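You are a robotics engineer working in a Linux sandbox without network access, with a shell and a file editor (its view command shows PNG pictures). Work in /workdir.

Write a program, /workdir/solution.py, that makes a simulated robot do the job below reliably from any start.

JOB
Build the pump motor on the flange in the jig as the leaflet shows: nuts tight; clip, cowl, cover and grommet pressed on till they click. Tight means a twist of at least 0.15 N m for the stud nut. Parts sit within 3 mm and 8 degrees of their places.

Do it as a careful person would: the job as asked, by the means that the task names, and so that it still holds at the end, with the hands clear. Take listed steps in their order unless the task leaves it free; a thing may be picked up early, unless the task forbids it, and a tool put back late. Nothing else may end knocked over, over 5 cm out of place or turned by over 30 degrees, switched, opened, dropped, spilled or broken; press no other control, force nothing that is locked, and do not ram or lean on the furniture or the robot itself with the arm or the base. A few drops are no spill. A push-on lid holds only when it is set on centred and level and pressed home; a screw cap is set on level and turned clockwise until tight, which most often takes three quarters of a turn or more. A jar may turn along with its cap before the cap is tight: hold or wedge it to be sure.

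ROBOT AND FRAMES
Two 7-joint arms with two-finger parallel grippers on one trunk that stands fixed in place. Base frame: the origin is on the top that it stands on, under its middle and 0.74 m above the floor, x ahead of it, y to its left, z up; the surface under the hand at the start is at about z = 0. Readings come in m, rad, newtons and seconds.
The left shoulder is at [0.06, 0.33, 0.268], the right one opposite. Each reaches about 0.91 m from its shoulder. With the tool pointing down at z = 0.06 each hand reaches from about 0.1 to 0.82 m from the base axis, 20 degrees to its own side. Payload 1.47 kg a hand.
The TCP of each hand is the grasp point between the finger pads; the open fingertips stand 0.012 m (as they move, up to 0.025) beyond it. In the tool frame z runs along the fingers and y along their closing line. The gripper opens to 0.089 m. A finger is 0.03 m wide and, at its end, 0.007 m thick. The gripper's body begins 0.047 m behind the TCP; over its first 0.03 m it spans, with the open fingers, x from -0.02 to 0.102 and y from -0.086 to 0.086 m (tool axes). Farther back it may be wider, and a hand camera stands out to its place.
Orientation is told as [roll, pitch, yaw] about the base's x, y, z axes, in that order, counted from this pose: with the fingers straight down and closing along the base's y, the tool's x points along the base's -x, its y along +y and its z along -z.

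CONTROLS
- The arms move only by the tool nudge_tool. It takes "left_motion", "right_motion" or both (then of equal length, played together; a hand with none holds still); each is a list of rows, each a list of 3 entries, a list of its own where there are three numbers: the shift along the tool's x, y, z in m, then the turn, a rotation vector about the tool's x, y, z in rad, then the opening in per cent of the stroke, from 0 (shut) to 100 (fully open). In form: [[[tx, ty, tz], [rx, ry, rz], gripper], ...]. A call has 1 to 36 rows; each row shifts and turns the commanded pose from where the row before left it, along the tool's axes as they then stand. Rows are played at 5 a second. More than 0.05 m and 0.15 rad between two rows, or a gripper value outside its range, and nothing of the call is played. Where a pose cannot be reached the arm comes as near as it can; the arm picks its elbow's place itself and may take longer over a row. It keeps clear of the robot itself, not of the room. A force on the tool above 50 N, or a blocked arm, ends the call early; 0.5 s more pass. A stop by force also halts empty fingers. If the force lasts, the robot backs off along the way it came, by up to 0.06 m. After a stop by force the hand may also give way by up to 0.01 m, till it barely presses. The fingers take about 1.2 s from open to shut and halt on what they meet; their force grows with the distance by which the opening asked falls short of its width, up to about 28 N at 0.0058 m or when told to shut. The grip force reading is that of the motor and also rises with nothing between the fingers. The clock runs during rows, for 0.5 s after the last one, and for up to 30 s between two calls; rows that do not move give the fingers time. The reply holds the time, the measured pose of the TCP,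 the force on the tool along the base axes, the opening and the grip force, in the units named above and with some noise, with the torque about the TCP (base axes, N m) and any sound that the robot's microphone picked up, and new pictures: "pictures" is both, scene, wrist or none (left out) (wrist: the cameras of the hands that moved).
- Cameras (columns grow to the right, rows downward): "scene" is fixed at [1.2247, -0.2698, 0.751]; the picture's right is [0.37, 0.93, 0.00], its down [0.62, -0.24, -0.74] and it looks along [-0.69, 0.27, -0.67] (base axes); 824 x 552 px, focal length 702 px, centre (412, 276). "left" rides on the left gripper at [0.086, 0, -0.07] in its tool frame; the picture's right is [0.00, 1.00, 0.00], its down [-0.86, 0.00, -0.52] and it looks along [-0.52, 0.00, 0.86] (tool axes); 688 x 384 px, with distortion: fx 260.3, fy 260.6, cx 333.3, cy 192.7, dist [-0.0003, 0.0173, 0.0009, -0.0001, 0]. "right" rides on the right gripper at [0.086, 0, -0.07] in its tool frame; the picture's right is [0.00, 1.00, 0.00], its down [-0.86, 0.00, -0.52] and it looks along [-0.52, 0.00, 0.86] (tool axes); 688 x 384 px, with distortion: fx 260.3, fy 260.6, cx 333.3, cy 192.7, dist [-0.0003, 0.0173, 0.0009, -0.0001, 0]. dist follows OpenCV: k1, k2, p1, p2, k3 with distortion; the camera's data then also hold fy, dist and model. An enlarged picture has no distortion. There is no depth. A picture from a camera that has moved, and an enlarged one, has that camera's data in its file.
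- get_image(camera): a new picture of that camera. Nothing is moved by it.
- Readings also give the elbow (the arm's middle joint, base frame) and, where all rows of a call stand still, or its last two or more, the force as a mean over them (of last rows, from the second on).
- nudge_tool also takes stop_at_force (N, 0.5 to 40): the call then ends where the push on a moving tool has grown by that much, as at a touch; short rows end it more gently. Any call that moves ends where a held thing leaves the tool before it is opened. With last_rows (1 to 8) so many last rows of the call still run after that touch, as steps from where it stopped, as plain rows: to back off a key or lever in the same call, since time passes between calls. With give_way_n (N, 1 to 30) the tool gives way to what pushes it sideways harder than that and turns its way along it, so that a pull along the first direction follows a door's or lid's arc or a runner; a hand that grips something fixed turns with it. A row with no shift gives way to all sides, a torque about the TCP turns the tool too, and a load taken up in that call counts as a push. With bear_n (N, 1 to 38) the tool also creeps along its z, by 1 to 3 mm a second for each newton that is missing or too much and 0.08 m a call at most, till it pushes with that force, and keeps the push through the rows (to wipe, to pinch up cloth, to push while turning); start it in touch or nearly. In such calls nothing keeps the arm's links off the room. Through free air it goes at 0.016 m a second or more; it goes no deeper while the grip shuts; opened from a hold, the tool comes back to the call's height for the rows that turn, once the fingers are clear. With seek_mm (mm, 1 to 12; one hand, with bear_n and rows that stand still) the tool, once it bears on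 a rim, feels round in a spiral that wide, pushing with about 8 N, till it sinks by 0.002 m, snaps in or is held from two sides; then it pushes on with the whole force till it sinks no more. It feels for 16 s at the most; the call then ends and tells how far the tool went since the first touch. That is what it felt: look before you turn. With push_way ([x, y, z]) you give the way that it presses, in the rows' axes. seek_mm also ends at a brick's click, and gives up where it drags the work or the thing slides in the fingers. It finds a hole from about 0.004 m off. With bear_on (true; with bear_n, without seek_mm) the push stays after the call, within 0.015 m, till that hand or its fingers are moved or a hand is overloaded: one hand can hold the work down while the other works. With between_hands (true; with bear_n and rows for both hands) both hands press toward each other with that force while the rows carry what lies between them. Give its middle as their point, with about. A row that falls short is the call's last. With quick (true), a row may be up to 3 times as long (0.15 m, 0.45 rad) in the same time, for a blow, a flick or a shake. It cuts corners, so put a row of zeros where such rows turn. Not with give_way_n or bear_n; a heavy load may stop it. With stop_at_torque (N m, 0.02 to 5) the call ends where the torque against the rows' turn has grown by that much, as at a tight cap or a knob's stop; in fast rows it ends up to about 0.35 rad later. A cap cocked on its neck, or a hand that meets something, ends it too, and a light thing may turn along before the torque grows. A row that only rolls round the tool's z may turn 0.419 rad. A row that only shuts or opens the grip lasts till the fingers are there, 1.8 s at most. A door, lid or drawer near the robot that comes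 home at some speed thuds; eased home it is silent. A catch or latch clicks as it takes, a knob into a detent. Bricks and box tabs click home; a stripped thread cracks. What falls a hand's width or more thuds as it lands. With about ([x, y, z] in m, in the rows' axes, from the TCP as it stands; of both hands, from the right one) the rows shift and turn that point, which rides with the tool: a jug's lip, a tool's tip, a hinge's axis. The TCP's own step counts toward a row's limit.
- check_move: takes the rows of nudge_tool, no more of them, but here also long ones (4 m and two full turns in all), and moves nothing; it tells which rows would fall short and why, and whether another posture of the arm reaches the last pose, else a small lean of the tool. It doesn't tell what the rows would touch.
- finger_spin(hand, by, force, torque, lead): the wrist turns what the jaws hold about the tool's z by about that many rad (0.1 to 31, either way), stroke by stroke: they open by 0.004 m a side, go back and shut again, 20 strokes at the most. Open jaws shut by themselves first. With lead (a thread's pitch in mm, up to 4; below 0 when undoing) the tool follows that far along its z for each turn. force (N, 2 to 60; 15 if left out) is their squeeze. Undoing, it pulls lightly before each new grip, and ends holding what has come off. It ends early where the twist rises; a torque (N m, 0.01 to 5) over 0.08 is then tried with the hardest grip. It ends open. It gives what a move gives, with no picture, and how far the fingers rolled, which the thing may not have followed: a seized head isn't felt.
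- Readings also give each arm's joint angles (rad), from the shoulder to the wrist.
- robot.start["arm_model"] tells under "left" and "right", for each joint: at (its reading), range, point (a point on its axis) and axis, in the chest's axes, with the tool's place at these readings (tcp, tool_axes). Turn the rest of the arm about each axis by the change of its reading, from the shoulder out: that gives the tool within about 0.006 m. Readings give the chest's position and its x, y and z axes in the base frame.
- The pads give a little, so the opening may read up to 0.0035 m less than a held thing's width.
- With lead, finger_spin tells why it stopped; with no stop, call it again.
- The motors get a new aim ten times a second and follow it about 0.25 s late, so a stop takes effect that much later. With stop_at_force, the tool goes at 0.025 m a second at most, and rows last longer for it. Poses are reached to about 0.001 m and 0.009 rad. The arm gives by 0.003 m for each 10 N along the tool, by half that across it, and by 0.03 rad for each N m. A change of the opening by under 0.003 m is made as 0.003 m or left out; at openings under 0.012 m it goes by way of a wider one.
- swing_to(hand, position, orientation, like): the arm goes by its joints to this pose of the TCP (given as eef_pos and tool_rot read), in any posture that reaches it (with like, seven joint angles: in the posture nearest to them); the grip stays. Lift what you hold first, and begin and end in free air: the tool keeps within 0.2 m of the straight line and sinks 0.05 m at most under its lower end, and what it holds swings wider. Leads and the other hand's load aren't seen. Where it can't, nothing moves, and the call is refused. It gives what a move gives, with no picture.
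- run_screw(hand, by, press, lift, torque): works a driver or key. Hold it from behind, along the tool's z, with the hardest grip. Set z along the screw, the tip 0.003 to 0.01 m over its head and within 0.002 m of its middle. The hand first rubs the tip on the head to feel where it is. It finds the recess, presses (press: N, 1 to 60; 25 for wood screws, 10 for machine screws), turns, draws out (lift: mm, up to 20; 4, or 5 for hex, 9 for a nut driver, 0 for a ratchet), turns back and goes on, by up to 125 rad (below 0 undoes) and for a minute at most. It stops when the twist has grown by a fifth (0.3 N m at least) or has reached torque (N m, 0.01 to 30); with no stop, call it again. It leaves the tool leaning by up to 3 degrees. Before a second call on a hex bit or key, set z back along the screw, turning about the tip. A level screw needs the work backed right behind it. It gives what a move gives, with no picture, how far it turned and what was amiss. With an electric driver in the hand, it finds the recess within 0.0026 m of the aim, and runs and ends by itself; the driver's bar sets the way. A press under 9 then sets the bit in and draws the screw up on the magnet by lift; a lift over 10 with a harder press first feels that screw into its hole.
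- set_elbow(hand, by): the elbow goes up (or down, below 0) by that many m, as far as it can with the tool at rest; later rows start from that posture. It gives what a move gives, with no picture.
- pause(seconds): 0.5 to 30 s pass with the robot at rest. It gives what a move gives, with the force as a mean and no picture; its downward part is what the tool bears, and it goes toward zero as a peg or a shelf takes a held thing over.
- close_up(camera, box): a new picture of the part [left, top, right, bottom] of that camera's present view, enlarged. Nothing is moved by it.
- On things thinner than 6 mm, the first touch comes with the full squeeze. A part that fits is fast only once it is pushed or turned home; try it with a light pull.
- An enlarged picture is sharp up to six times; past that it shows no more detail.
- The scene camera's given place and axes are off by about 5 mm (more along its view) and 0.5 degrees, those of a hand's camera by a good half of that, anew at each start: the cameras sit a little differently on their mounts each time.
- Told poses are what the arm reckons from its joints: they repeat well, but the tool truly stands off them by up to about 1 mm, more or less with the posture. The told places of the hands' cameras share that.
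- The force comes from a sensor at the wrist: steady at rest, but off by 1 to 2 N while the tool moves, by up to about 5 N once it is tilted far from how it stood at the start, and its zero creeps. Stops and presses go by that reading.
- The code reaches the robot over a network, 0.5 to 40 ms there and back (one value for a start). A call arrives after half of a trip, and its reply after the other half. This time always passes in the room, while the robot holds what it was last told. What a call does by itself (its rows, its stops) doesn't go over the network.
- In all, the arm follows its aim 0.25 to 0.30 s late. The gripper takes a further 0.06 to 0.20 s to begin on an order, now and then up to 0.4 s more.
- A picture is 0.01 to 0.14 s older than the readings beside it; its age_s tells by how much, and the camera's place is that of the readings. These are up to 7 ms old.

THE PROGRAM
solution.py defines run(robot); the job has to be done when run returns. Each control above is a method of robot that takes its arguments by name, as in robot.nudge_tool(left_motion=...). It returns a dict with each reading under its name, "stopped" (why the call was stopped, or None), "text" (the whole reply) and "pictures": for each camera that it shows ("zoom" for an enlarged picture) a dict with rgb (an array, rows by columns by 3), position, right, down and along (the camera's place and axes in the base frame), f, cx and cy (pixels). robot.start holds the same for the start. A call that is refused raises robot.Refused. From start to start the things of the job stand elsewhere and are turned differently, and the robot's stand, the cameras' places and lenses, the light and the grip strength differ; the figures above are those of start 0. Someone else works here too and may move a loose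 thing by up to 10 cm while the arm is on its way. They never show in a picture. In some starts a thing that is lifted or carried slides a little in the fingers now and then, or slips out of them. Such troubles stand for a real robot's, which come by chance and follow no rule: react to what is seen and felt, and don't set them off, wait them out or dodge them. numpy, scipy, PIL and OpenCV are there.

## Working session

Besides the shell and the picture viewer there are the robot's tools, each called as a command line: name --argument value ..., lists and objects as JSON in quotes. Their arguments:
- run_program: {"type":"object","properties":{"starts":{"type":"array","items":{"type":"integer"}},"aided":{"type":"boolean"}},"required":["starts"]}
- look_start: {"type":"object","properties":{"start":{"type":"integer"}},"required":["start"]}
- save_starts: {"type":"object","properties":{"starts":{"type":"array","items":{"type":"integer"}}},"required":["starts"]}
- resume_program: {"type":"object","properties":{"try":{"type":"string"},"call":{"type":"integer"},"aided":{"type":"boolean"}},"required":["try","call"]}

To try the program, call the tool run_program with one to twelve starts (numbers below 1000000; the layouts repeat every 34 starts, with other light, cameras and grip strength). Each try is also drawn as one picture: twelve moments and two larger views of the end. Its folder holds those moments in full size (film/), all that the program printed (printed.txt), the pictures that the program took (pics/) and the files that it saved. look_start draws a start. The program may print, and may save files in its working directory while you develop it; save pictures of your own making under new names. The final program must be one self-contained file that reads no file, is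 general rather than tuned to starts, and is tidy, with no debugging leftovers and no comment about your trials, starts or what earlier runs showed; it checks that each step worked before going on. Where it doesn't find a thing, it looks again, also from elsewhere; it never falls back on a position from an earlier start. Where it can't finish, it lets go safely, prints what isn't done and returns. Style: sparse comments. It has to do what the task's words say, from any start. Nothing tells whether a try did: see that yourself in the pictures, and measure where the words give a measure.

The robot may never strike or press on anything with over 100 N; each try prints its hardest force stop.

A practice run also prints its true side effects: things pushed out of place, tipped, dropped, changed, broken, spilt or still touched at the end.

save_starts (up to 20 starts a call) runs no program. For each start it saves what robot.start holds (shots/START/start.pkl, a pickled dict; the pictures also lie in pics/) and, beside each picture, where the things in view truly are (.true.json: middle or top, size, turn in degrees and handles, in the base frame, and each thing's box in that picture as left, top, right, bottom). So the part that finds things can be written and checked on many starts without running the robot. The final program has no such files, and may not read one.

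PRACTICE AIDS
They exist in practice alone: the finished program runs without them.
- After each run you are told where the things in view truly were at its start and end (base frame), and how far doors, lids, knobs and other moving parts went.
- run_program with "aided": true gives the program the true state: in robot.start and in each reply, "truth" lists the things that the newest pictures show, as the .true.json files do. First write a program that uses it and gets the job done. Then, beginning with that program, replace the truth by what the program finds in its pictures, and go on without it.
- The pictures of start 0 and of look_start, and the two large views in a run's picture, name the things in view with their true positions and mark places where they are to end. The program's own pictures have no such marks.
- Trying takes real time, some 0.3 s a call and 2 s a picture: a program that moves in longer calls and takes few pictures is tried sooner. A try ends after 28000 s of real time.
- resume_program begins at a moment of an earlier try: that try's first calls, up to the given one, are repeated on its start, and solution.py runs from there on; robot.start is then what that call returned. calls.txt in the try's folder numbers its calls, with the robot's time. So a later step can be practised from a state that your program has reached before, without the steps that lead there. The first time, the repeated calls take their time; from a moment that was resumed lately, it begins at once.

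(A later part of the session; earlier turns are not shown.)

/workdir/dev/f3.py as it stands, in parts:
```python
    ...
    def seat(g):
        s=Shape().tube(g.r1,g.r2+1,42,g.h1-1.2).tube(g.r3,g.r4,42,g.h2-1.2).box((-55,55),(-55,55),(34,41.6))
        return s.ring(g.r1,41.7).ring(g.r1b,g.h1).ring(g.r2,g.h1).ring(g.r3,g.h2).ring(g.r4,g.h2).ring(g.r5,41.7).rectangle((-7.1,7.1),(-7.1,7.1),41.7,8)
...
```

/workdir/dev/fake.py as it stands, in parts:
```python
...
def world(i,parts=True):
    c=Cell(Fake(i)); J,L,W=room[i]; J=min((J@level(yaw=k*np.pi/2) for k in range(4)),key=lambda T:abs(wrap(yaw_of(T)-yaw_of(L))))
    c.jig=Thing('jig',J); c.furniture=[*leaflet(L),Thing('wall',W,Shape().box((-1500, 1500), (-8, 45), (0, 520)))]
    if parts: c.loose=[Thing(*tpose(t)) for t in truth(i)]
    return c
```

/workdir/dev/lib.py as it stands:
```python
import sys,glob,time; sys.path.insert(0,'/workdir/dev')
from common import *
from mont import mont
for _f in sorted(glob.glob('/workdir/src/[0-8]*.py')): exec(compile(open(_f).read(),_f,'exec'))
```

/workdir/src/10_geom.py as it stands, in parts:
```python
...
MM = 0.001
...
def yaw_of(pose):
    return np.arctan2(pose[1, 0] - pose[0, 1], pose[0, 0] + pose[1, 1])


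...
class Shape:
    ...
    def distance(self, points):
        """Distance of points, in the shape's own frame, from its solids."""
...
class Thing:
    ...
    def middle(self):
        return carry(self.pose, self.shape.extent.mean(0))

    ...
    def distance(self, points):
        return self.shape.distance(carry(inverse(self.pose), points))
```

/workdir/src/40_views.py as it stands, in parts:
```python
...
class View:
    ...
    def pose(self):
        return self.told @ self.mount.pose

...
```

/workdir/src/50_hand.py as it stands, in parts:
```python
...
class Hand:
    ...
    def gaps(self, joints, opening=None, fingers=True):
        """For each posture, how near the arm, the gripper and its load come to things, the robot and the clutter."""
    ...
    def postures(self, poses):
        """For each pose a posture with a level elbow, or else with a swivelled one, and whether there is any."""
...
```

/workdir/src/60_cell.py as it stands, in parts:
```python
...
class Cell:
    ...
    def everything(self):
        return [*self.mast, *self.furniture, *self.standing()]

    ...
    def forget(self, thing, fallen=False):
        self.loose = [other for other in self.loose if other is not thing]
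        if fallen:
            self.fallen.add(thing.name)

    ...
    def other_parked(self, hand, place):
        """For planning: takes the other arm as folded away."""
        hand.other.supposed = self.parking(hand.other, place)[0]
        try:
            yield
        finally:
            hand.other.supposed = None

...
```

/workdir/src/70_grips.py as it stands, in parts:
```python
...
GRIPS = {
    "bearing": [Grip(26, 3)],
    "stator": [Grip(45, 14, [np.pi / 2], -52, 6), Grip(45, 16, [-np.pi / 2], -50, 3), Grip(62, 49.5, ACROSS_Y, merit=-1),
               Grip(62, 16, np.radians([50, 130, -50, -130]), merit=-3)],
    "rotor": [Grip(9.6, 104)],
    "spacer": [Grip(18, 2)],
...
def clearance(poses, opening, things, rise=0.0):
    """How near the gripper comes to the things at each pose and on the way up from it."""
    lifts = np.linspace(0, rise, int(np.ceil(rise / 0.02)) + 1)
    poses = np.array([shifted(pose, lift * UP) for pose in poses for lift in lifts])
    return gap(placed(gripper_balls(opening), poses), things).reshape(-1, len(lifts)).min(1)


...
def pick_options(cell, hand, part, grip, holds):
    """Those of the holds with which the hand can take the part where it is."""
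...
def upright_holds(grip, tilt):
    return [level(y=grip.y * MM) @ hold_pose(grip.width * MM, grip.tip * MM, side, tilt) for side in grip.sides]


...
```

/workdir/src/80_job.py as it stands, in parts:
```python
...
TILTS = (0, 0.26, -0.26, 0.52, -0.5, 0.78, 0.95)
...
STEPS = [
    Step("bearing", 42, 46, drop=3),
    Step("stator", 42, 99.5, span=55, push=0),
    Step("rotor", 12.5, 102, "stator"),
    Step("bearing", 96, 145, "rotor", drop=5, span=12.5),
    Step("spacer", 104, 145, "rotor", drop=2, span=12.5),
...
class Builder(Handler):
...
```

```bash
cd /workdir/dev && cat > t8.py <<'E'
from fake import *
i,name=int(sys.argv[1]),sys.argv[2]
c=world(i); b=Builder(c)
for h in c.hands: h.calibrated=True
for st in STEPS:
    if st.name==name: break
    p=next(p for p in c.loose if p.name==st.name); c.forget(p); p.pose=b.seat(st); c.built.append(p)
p=next(p for p in c.loose if p.name==name); print(p.place,np.degrees(yaw_of(p.pose)),'jig',c.jig.place,[(t.name,round(float(t.distance(p.middle[None])[0]),3)) for t in c.everything() if t is not p and t.distance(p.middle[None])[0]<.13], c.hands[1].arm.shoulder)
for h in c.hands:
  with c.other_parked(h,p.place):
    for tilt in TILTS:
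        for g in GRIPS[name]:
            poses=np.array([p.pose@x for x in upright_holds(g,tilt)]); low,good=h.postures(poses); w=g.width*MM+.012
            cl=clearance(poses,w,[t for t in c.everything() if t is not p],.04)
            if good.any(): print(h.side,tilt,g.width,'ik',good.sum(),'room',(h.gaps(low[good],w,False).min(1)*1e3).max().round(),'clear',(cl[good]*1e3).max().round(1),'opts',len(pick_options(c,h,p,g,upright_holds(g,tilt))))
E
python3 t8.py 13 connector; python3 t8.py 14 rotor; python3 -c "
from PIL import Image
a=Image.open('/workdir/shots/14/pics/000_scene.png'); b=Image.open('/workdir/shots/13/pics/000_scene.png'); m=Image.new('RGB',(1648,552)); m.paste(a,(0,0)); m.paste(b,(824,0)); m.save('/workdir/pics/m.png')"
```

```text
[ 0.884 -0.27   0.   ] -137.0 jig [ 0.4981 -0.0504 -0.    ] [('leaflet', 0.109), ('leaflet', 0.109)] [ 0.0601 -0.3301  0.2679]
right 0.78 20 ik 1 room -48.0 clear -13.5 opts 0
right 0.95 20 ik 1 room -55.0 clear -41.6 opts 0
[0.083 0.023 0.   ] 52.99999999999999 jig [ 0.3901 -0.1031 -0.    ] [('mast', 0.029), ('mast', 0.076), ('seal', 0.077)] [ 0.0601 -0.3299  0.2679]
left 0 9.6 ik 24 room 46.0 clear -6.5 opts 0
left 0.26 9.6 ik 20 room 50.0 clear -2.9 opts 0
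left -0.26 9.6 ik 21 room 50.0 clear -5.9 opts 0
left 0.52 9.6 ik 15 room 50.0 clear -6.7 opts 0
left -0.5 9.6 ik 17 room 50.0 clear -4.7 opts 0
left 0.78 9.6 ik 16 room 50.0 clear -6.3 opts 0
left 0.95 9.6 ik 17 room 50.0 clear -3.7 opts 0
right 0 9.6 ik 24 room 46.0 clear -6.5 opts 0
right 0.26 9.6 ik 23 room 50.0 clear -2.9 opts 0
right -0.26 9.6 ik 24 room 50.0 clear -5.9 opts 0
right 0.52 9.6 ik 20 room 50.0 clear -6.7 opts 0
right -0.5 9.6 ik 21 room 50.0 clear -4.7 opts 0
right 0.78 9.6 ik 22 room 50.0 clear -6.3 opts 0
right 0.95 9.6 ik 19 room 50.0 clear -3.7 opts 0
```

View /workdir/pics/m.png

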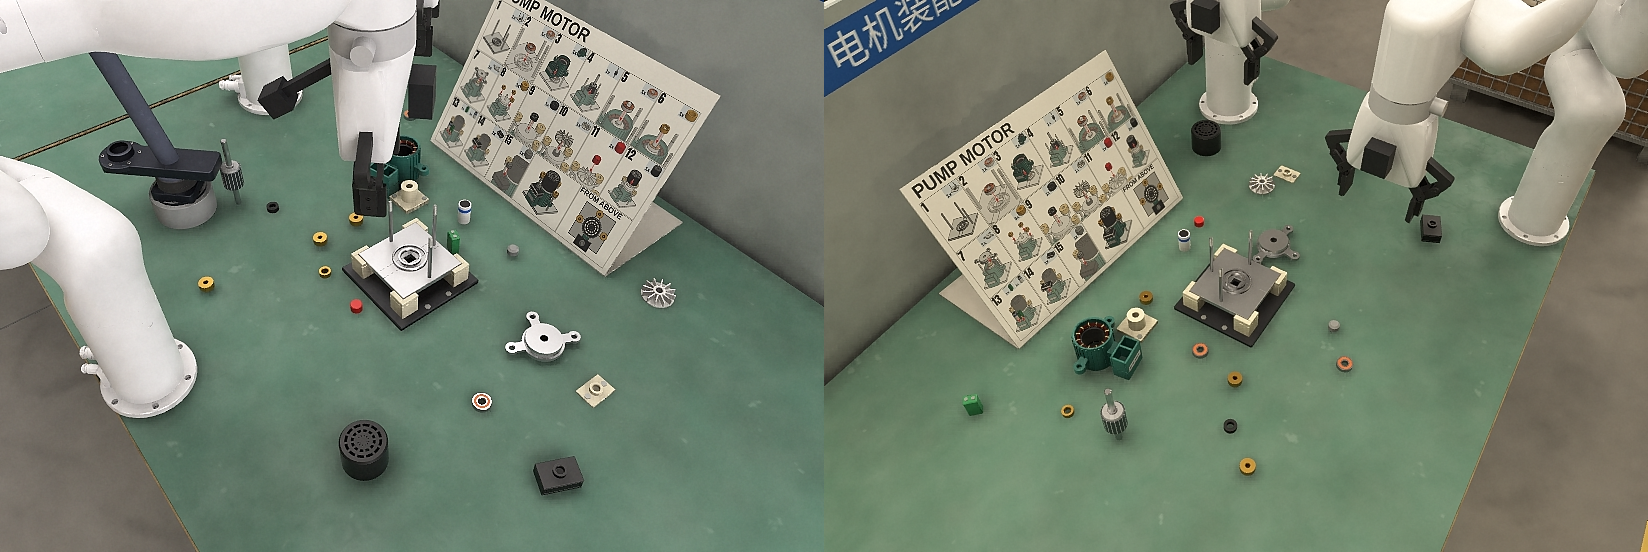

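```bash
cd /workdir && ls src dev && wc -l src/*.py && cat src/05_dev.py src/10_geom.py src/20_shapes.py
```

```text
dev:
build.sh
col.py
common.py
d7.py
edit.py
exp_base.py
f1.py
f2.py
f3.py
f4.py
f5.py
fake.py
lg.sh
lib.py
mont.py
ov.py
p1.json
p2.json
pic.py
resume.pkl
room.pkl
shapefit.py
src_v1
t1.py
t2.py
t3.py
t4.py
t5.py
t6.py
t7.py
t8.py
x.sh

src:
05_dev.py
10_geom.py
20_shapes.py
30_arm.py
40_views.py
45_edges.py
50_hand.py
60_cell.py
70_grips.py
80_job.py
90_run.py
   15 src/05_dev.py
  208 src/10_geom.py
  144 src/20_shapes.py
  137 src/30_arm.py
  286 src/40_views.py
   86 src/45_edges.py
  247 src/50_hand.py
  217 src/60_cell.py
  146 src/70_grips.py
  436 src/80_job.py
   24 src/90_run.py
 1946 total
import time as _time, pickle as _pickle, os as _os, sys as _sys  # DEV
_t0 = _time.time(); _n = [0]; _fits = []; _pics = []; _out = [None]  # DEV
def say(*a, loud=False):  # DEV
    if _out[0] is None: _out[0] = open("log.txt", "w")  # DEV
    with np.printoptions(suppress=True, linewidth=200):  # DEV
        for f in [_out[0]] + [_sys.stdout] * loud: print("[%d %.0fs]" % (_n[0], _time.time() - _t0), *[np.round(x, 2) if isinstance(x, (float, np.ndarray, np.floating)) else x for x in a], flush=True, file=f)  # DEV
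def log(hand, r):  # DEV
    _n[0] += 1  # DEV
    extra = [l for l in r["text"].split("\n") if not any(l.startswith(k) for k in ("time_s", "left_", "right_", "chest", "hardest", "stops so")) and "joints allow" not in l]  # DEV
    say("    ", hand.side[0], "t %.1f" % r["time_s"], "p", hand.pose[:3, 3] / MM, "err", (hand.pose[:3, 3] - hand.aim[:3, 3]) / MM, "a", np.degrees(turn_vector(hand.pose[:3, :3] @ hand.aim[:3, :3].T)).round(1), "F", hand.reading("ft_force"), "w %.1f/%.0fN" % (hand.opening / MM, hand.reading("finger_force")), "T", hand.reading("wrist_torque"), "q", hand.joints[[2, 6]], *extra)  # DEV
def keep(cell, view, hand):  # DEV
    _n[0] += 1; _pics.append(_n[0]); _pickle.dump(_pics, open("pics.pkl", "wb")); view.number = _n[0]; view.side = hand.side if hand else "scene"; view.tool = (hand.pose, hand.opening) if hand else None  # DEV
def note(tag, view, thing, support, screens=()):  # DEV
    _fits.append(dict(tag=tag, number=view.number, told=view.told, bench=view.mount.bench, tool=view.tool, side=view.side, camera=view.pose, name=thing.name, pose=thing.pose, support=support, screens=[(s.name, s.pose, s.shape.tubes, s.shape.boxes) for s in [*screens, *view.screens] if s is not thing and view.may_hide(s, thing)]))  # DEV
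    _pickle.dump(_fits, open("fits.pkl", "wb"))  # DEV
from contextlib import contextmanager
from dataclasses import dataclass
from functools import cached_property, lru_cache

import cv2
import numpy as np
from scipy.spatial.transform import Rotation

MM = 0.001
DOWN = np.diag([-1.0, 1.0, -1.0])
UP = np.array([0.0, 0.0, 1.0])


# ---------------------------------------------------------------- geometry

def turn(vector):
    return cv2.Rodrigues(np.array(vector, float))[0]


def turn_vector(matrix):
    return Rotation.from_matrix(matrix).as_rotvec()


def frame(place=(0, 0, 0), axes=None):
    pose = np.eye(4)
    pose[:3, 3] = place
    if axes is not None:
        pose[:3, :3] = axes
    return pose


def level(x=0.0, y=0.0, z=0.0, yaw=0.0):
    return frame((x, y, z), turn((0, 0, yaw)))


def inverse(pose):
    return frame(-pose[:3, :3].T @ pose[:3, 3], pose[:3, :3].T)


def carry(pose, points):
    return np.asarray(points) @ pose[:3, :3].T + pose[:3, 3]


def shifted(pose, by):
    return frame(pose[:3, 3] + by, pose[:3, :3])


def stepped(pose, step):
    """The pose shifted along and turned about its own axes."""
    return pose @ frame(step[:3], turn(step[3:]))


def yaw_of(pose):
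    return np.arctan2(pose[1, 0] - pose[0, 1], pose[0, 0] + pose[1, 1])


def lean_of(pose):
    return np.arccos(np.clip(pose[2, 2], -1, 1))


def wrap(angle, period=2 * np.pi):
    return (angle + period / 2) % period - period / 2


def norm(vectors):
    return np.linalg.norm(vectors, axis=-1)


def unit(vectors):
    return vectors / np.maximum(norm(vectors), 1e-12)[..., None]


class Shape:
    """Tubes and boxes with the edges that show on them; sizes are given in mm."""

    def __init__(self):
        self.tubes, self.boxes, self.drums = [], [], []
        self.points, self.tangents = np.zeros((0, 3)), np.zeros((0, 3))

    def tube(self, outer, inner, low, high, colour=None, at=(0, 0)):
        self.tubes.append((np.array([*at, outer, inner, low, high]) * MM, colour))
        return self

    def box(self, x, y, z, colour=None):
        self.boxes.append((np.sort(np.array([x, y, z]).T, axis=0) * MM, colour))
        return self

    def edge(self, points, tangents):
        self.points = np.vstack([self.points, points * MM])
        self.tangents = np.vstack([self.tangents, np.broadcast_to(tangents, points.shape)])
        return self

    def ring(self, radius, z, at=(0, 0), count=48):
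        a = (np.arange(count) + 0.5) * 2 * np.pi / count
        points = np.c_[at[0] + radius * np.cos(a), at[1] + radius * np.sin(a), np.full(count, z)]
        return self.edge(points, np.c_[-np.sin(a), np.cos(a), 0 * a])

    def line(self, a, b, count=12):
        a, b = np.array(a, float), np.array(b, float)
        return self.edge(a + np.outer(np.linspace(0.08, 0.92, count), b - a), unit(b - a))

    def rectangle(self, x, y, z, count=12):
        corners = [(x[0], y[0], z), (x[1], y[0], z), (x[1], y[1], z), (x[0], y[1], z)]
        for i in range(4):
            self.line(corners[i - 1], corners[i], count)
        return self

    def drum(self, radius, low, high, at=(0, 0), count=8):
        """A cylinder whose two outlines move with the viewpoint."""
        self.drums.append((np.array(at) * MM, radius * MM, np.linspace(low, high, count + 2)[1:-1] * MM))
        return self

    @cached_property
    def extent(self):
        corners = [[(x - r, y - r, low), (x + r, y + r, high)] for (x, y, r, _, low, high), _ in self.tubes]
        corners = np.vstack(corners + [box for box, _ in self.boxes])
        return np.array([corners.min(0), corners.max(0)])

    @cached_property
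    def radius(self):
        """How far the shape stands out from its own z axis."""
        return max([np.hypot(*tube[:2]) + tube[2] for tube, _ in self.tubes]
                   + [norm(np.abs(box[:, :2]).max(0)) for box, _ in self.boxes])

    @property
    def height(self):
        return self.extent[1, 2]

    @cached_property
    def colours(self):
        return [colour for _, colour in self.tubes + self.boxes]

    def edges(self, eye):
        points, tangents = [self.points], [self.tangents]
        for at, radius, heights in self.drums:
            way = eye[:2] - at
            spread = np.arccos(min(1.0, radius / max(norm(way), 1e-9)))
            for a in np.arctan2(way[1], way[0]) + np.array([spread, -spread]):
                foot = at + radius * np.array([np.cos(a), np.sin(a)])
                points.append(np.c_[np.tile(foot, (len(heights), 1)), heights])
                tangents.append(np.tile(UP, (len(heights), 1)))
        return np.vstack(points), np.vstack(tangents)

    def cast(self, eye, ways, slack=0.0):
        """For rays eye + t * way: t of the first hit on each solid, made smaller by slack."""
        ways = np.where(np.abs(ways) < 1e-12, 1e-12, ways)
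        hits = []
        for (x, y, outer, inner, low, high), _ in self.tubes:
            ends = (np.array([[low + slack], [high - slack]]) - eye[2]) / ways[:, 2]
            off = eye[:2] - (x, y)
            square = (ways[:, :2] ** 2).sum(1)
            middle = -(ways[:, :2] @ off) / square
            miss = off @ off - middle ** 2 * square
            half = np.sqrt(np.maximum((outer - slack) ** 2 - miss, 0) / square)
            near, far = np.maximum(ends.min(0), middle - half), np.minimum(ends.max(0), middle + half)
            if inner:
                half = np.sqrt(np.maximum((inner + slack) ** 2 - miss, 0) / square)
                near = np.where(np.abs(near - middle) < half, middle + half, near)
            hits.append(np.where((near < far) & (far > 0), near, np.inf))
        for corners, _ in self.boxes:
            a, b = (corners[0] + slack - eye) / ways, (corners[1] - slack - eye) / ways
            near, far = np.minimum(a, b).max(1), np.maximum(a, b).min(1)
            hits.append(np.where((near < far) & (far > 0), near, np.inf))
        return np.array(hits).reshape(-1, len(ways))

    def hides(self, pose, eye, points, slack):
        back = inverse(pose)
        eye = carry(back, eye)
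        return (self.cast(eye, carry(back, points) - eye, slack) < 1).any(0)

    def distance(self, points):
        """Distance of points, in the shape's own frame, from its solids."""
        best = np.full(points.shape[:-1], np.inf)
        for (x, y, outer, inner, low, high), _ in self.tubes:
            r = np.hypot(points[..., 0] - x, points[..., 1] - y)
            across = np.maximum(r - outer, inner - r) if inner else r - outer
            along = np.maximum(low - points[..., 2], points[..., 2] - high)
            gap = np.hypot(np.maximum(across, 0), np.maximum(along, 0)) + np.minimum(np.maximum(across, along), 0)
            best = np.minimum(best, gap)
        for corners, _ in self.boxes:
            out = np.maximum(corners[0] - points, points - corners[1])
            best = np.minimum(best, norm(np.maximum(out, 0)) + np.minimum(out.max(-1), 0))
        return best


class Thing:
    def __init__(self, name, pose, shape=None):
        self.name, self.pose, self.shape = name, pose, shape or SHAPES[name]

    @property
    def place(self):
        return self.pose[:3, 3]

    @property
    def middle(self):
        return carry(self.pose, self.shape.extent.mean(0))

    @property
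    def top(self):
        return carry(self.pose, grid(*self.shape.extent.T))[:, 2].max()

    @property
    def size(self):
        """The radius of a ball round the middle that holds the thing."""
        return min(norm(np.ptp(self.shape.extent, axis=0)) / 2, np.hypot(self.shape.radius, np.ptp(self.shape.extent[:, 2]) / 2))

    def distance(self, points):
        return self.shape.distance(carry(inverse(self.pose), points))
# ---------------------------------------------------------------- the things, each on its own foot

FLANGE = 42
STUDS = ((46, 0), (-46, 0), (0, 46))
BOX_Y = -54.8


def ring_shape(outer, mouth, low, high, colour):
    shape = Shape().tube(outer, mouth - 0.8, low, high, colour).drum(outer, low, high)
    return shape.ring(outer, high).ring(mouth, high, count=32).ring(outer, low)


def jig_shape():
    shape = Shape().box((-75, 75), (-75, 75), (0, 6), "plate").rectangle((-75, 75), (-75, 75), 0)
    shape.box((-55, 55), (-55, 55), (34, FLANGE), "steel").rectangle((-55, 55), (-55, 55), FLANGE - 0.2, 24)
    shape.tube(26.5, 23.4, FLANGE, 46, "steel").tube(16.9, 13.4, FLANGE, 46, "steel")
    for a in (-1, 1):
        for b in (-1, 1):
            shape.box((a * 34, a * 63), (b * 34, b * 63), (6, 41), "beige")
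            shape.line((a * 63.1, b * 35, 40.8), (a * 63.1, b * 62, 40.8), 6)
            shape.line((a * 35, b * 63.1, 40.8), (a * 62, b * 63.1, 40.8), 6)
    for at in STUDS:
        shape.tube(3, 0, FLANGE, 123.4, None, at).drum(2.8, 50, 104, at, 12).ring(2, 123.4, at, 12)
    return shape


def bearing_shape():
    shape = Shape().tube(13, 10.7, 0, 8, "steel").tube(10.7, 7.25, 0, 8, "orange").tube(7.25, 5, 0, 8, "steel")
    shape.tube(12, 6, 0, 7.5).drum(13, 0.7, 7.3)
    return shape.ring(10.71, 8).ring(7.26, 8).ring(12.5, 8).ring(5.83, 8, count=32).ring(13, 0.4, count=32)


def stator_shape():
    shape = Shape().tube(30, 26.1, 0, 60, "teal").ring(30.05, 60, count=80).ring(26.14, 60, count=80)
    shape.tube(31, 26.1, 3, 56, "teal").ring(30.05, 0).tube(26.1, 17, 10, 48, "black")
    shape.tube(23.7, 20.8, 48, 53.8, "copper").ring(20.84, 53.8).ring(23.7, 53.8)
    shape.box((-11, 11), (-42, -29), (4, 38), "teal").box((-22.5, 22.5), (-68, -41.6), (0, 20), "teal")
    for x in ((-22.5, -20), (1, 4), (20, 22.5)):
        shape.box(x, (-68, -41.6), (0, 48), "teal")
    for y in ((-68, -65.4), (-44.2, -41.6)):
        shape.box((-22.5, 22.5), y, (0, 48), "teal")
    shape.rectangle((-22.5, 22.5), (-68, -41.6), 48).rectangle((-22.5, 22.5), (-68, -41.6), 0, 8)
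    shape.rectangle((-20, 1), (-65.4, -44.2), 48, 8).rectangle((4, 20), (-65.4, -44.2), 48, 8)
    for a in (-1, 1):
        at = (a * 46, 0)
        shape.tube(9, 3.6, 24, 34, "teal", at).box((a * 29, a * 41), (-7, 7), (24, 34), "teal")
        shape.ring(9, 33.9, at, 24).ring(9, 24.1, at, 16).ring(4.67, 33.9, at, 24)
    return shape


def rotor_shape():
    shape = Shape().tube(4.8, 0, 0, 132, "steel").tube(16, 0, 42, 76, "ribbed").tube(14.8, 0, 76, 78.2, "steel")
    shape.tube(7, 0, 37, 81, "steel").drum(4.78, 2, 36).drum(4.78, 84, 130, count=14).drum(16.2, 42, 76, count=12)
    return shape.ring(16, 42).ring(15, 78.2).ring(7, 81, count=24).ring(3.8, 132, count=24).ring(4.8, 131, count=24)


def shield_shape():
    shape = Shape().tube(26, 5.7, 0, 20, "steel").tube(27.2, 5.7, 6, 18, "steel").tube(30, 5.7, 6, 12, "steel")
    shape.ring(30.05, 12, count=64).ring(26.03, 20, count=80).ring(5.68, 20, count=32).ring(27.25, 18)
    shape.box((29, 41), (-7, 7), (6, 12), "steel").box((-41, -29), (-7, 7), (6, 12), "steel")
    shape.box((-7, 7), (29, 41), (6, 12), "steel")
    for at in STUDS:
        shape.tube(9, 3.6, 6, 12, "steel", at).ring(9.03, 12, at, 32).ring(4.6, 12, at, 24).ring(9.03, 6.2, at, 16)
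    return shape


def fan_shape():
    shape = Shape().tube(24.5, 5, 0, 2, "white").tube(9, 5, 0, 12, "white").tube(24, 5, 0, 11, "white")
    return shape.ring(9.05, 12, count=64).ring(6.1, 12).ring(24.5, 2, count=80).ring(24.5, 0)


def cowl_shape():
    shape = Shape().tube(30, 0, 0, 43, "black").tube(28, 0, 0, 46, "black").drum(30, 0, 43, count=16)
    return shape.ring(30, 0, count=80).ring(30, 43, count=64).ring(28, 46, count=80)


def capacitor_shape():
    shape = Shape().tube(10, 0, 0, 37, "white").tube(10.25, 0, 25.8, 31.9, "blue").tube(8.5, 0, 0, 37.4, "black")
    shape.drum(10.1, 2, 36).ring(8.57, 37.3).ring(10.2, 36.9).ring(10.1, 1)
    return shape.ring(10.25, 25.8).ring(10.25, 31.9)


def connector_shape():
    shape = Shape().box((-7, 7), (-10, 10), (0, 35), "green")
    shape.rectangle((-6.8, 6.8), (-9.7, 9.7), 34.7).rectangle((-6.8, 6.8), (-9.7, 9.7), 1.1)
    for a in (-1, 1):
        shape.tube(2.7, 0, 35, 37.6, "steel", (0, a * 4.8)).ring(2.7, 37.6, (0, a * 4.8), 12)
        shape.line((a * 6.7, -9.7, 1), (a * 6.7, -9.7, 35), 8).line((a * 6.7, 9.7, 1), (a * 6.7, 9.7, 35), 8)
    return shape


def cover_shape():
    shape = Shape().box((-25.6, 25.6), (-16.5, 16.5), (0, 19), "black").tube(8.4, 4.9, 19, 25, "black")
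    shape.rectangle((-25.4, 25.4), (-16.2, 16.2), 18.9, 20).rectangle((-25.6, 25.6), (-16.6, 16.6), 0, 20)
    for a in (-1, 1):
        shape.line((a * 25.6, -16.5, 0), (a * 25.6, -16.5, 19), 5).line((a * 25.6, 16.5, 0), (a * 25.6, 16.5, 19), 5)
    return shape.ring(8.4, 24.8, count=32).ring(5.7, 24.8, count=32)


def cap_shape(radius, low, shoulder, crown, high, colour):
    shape = Shape().tube(radius, 0, low, shoulder, colour).tube(crown, 0, low, high, colour)
    return shape.drum(radius, low, shoulder).ring(radius, shoulder).ring(crown, high).ring(radius, low)


def holder_shape(plate, thick, radius, bore, high):
    x, y = (-plate[0] / 2, plate[0] / 2), (-plate[1] / 2, plate[1] / 2)
    shape = Shape().box(x, y, (0, thick), "beige").tube(radius, bore, 0, high, "beige")
    return shape.rectangle(x, y, thick).ring(radius, high).ring(bore, high, count=24)


SHAPES = {
    "jig": jig_shape(),
    "stator": stator_shape(),
    "cowl": cowl_shape(),
    "shield": shield_shape(),
    "rotor": rotor_shape(),
    "stand": holder_shape((48, 48), 7, 14, 5.4, 34),
    "fan": fan_shape(),
    "cover": cover_shape(),
    "socket": holder_shape((44, 32), 2, 9, 4.5, 8.2),
    "capacitor": capacitor_shape(),
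    "connector": connector_shape(),
    "bearing": bearing_shape(),
    "nut": ring_shape(11.1, 4.13, 3.8, 14, "brass").tube(7, 3.3, 0, 4),
    "clip": cap_shape(9, 0, 11, 8.1, 12, "red"),
    "seal": ring_shape(10, 5.85, 0, 8, "black"),
    "spacer": ring_shape(9, 5.9, 0, 8, "brass"),
    "grommet": cap_shape(9, 5, 13, 6.1, 16.2, "grey").tube(4.7, 0, 0, 6),
}
COUNTS = dict.fromkeys(SHAPES, 1) | {"bearing": 2, "nut": 3}
PERIODS = {"jig": np.pi / 2, "stator": 2 * np.pi, "shield": 2 * np.pi,
           "stand": np.pi / 2, "socket": np.pi, "cover": np.pi, "connector": np.pi}


def mast():
    foot = Shape().tube(52, 0, 0, 95).box((-122, 79), (-30, 30), (95, 125)).tube(42, 0, 95, 135, at=(-82, 0))
    return [Thing("mast", frame(), foot),
            Thing("mast", frame((-0.004, 0, 0.1), turn((0, -0.255, 0))), Shape().tube(26, 0, 0, 900))]


def leaflet(pose):
    sheet, foot = Shape().box((-222, 222), (-2, 8), (0, 305)), Shape().box((-222, 222), (0, 190), (0, 4))
    return [Thing("leaflet", pose @ frame(axes=turn((-0.51, 0, 0))), sheet),
            Thing("leaflet", pose, foot.box((-200, 200), (100, 190), (0, 160)))]
```

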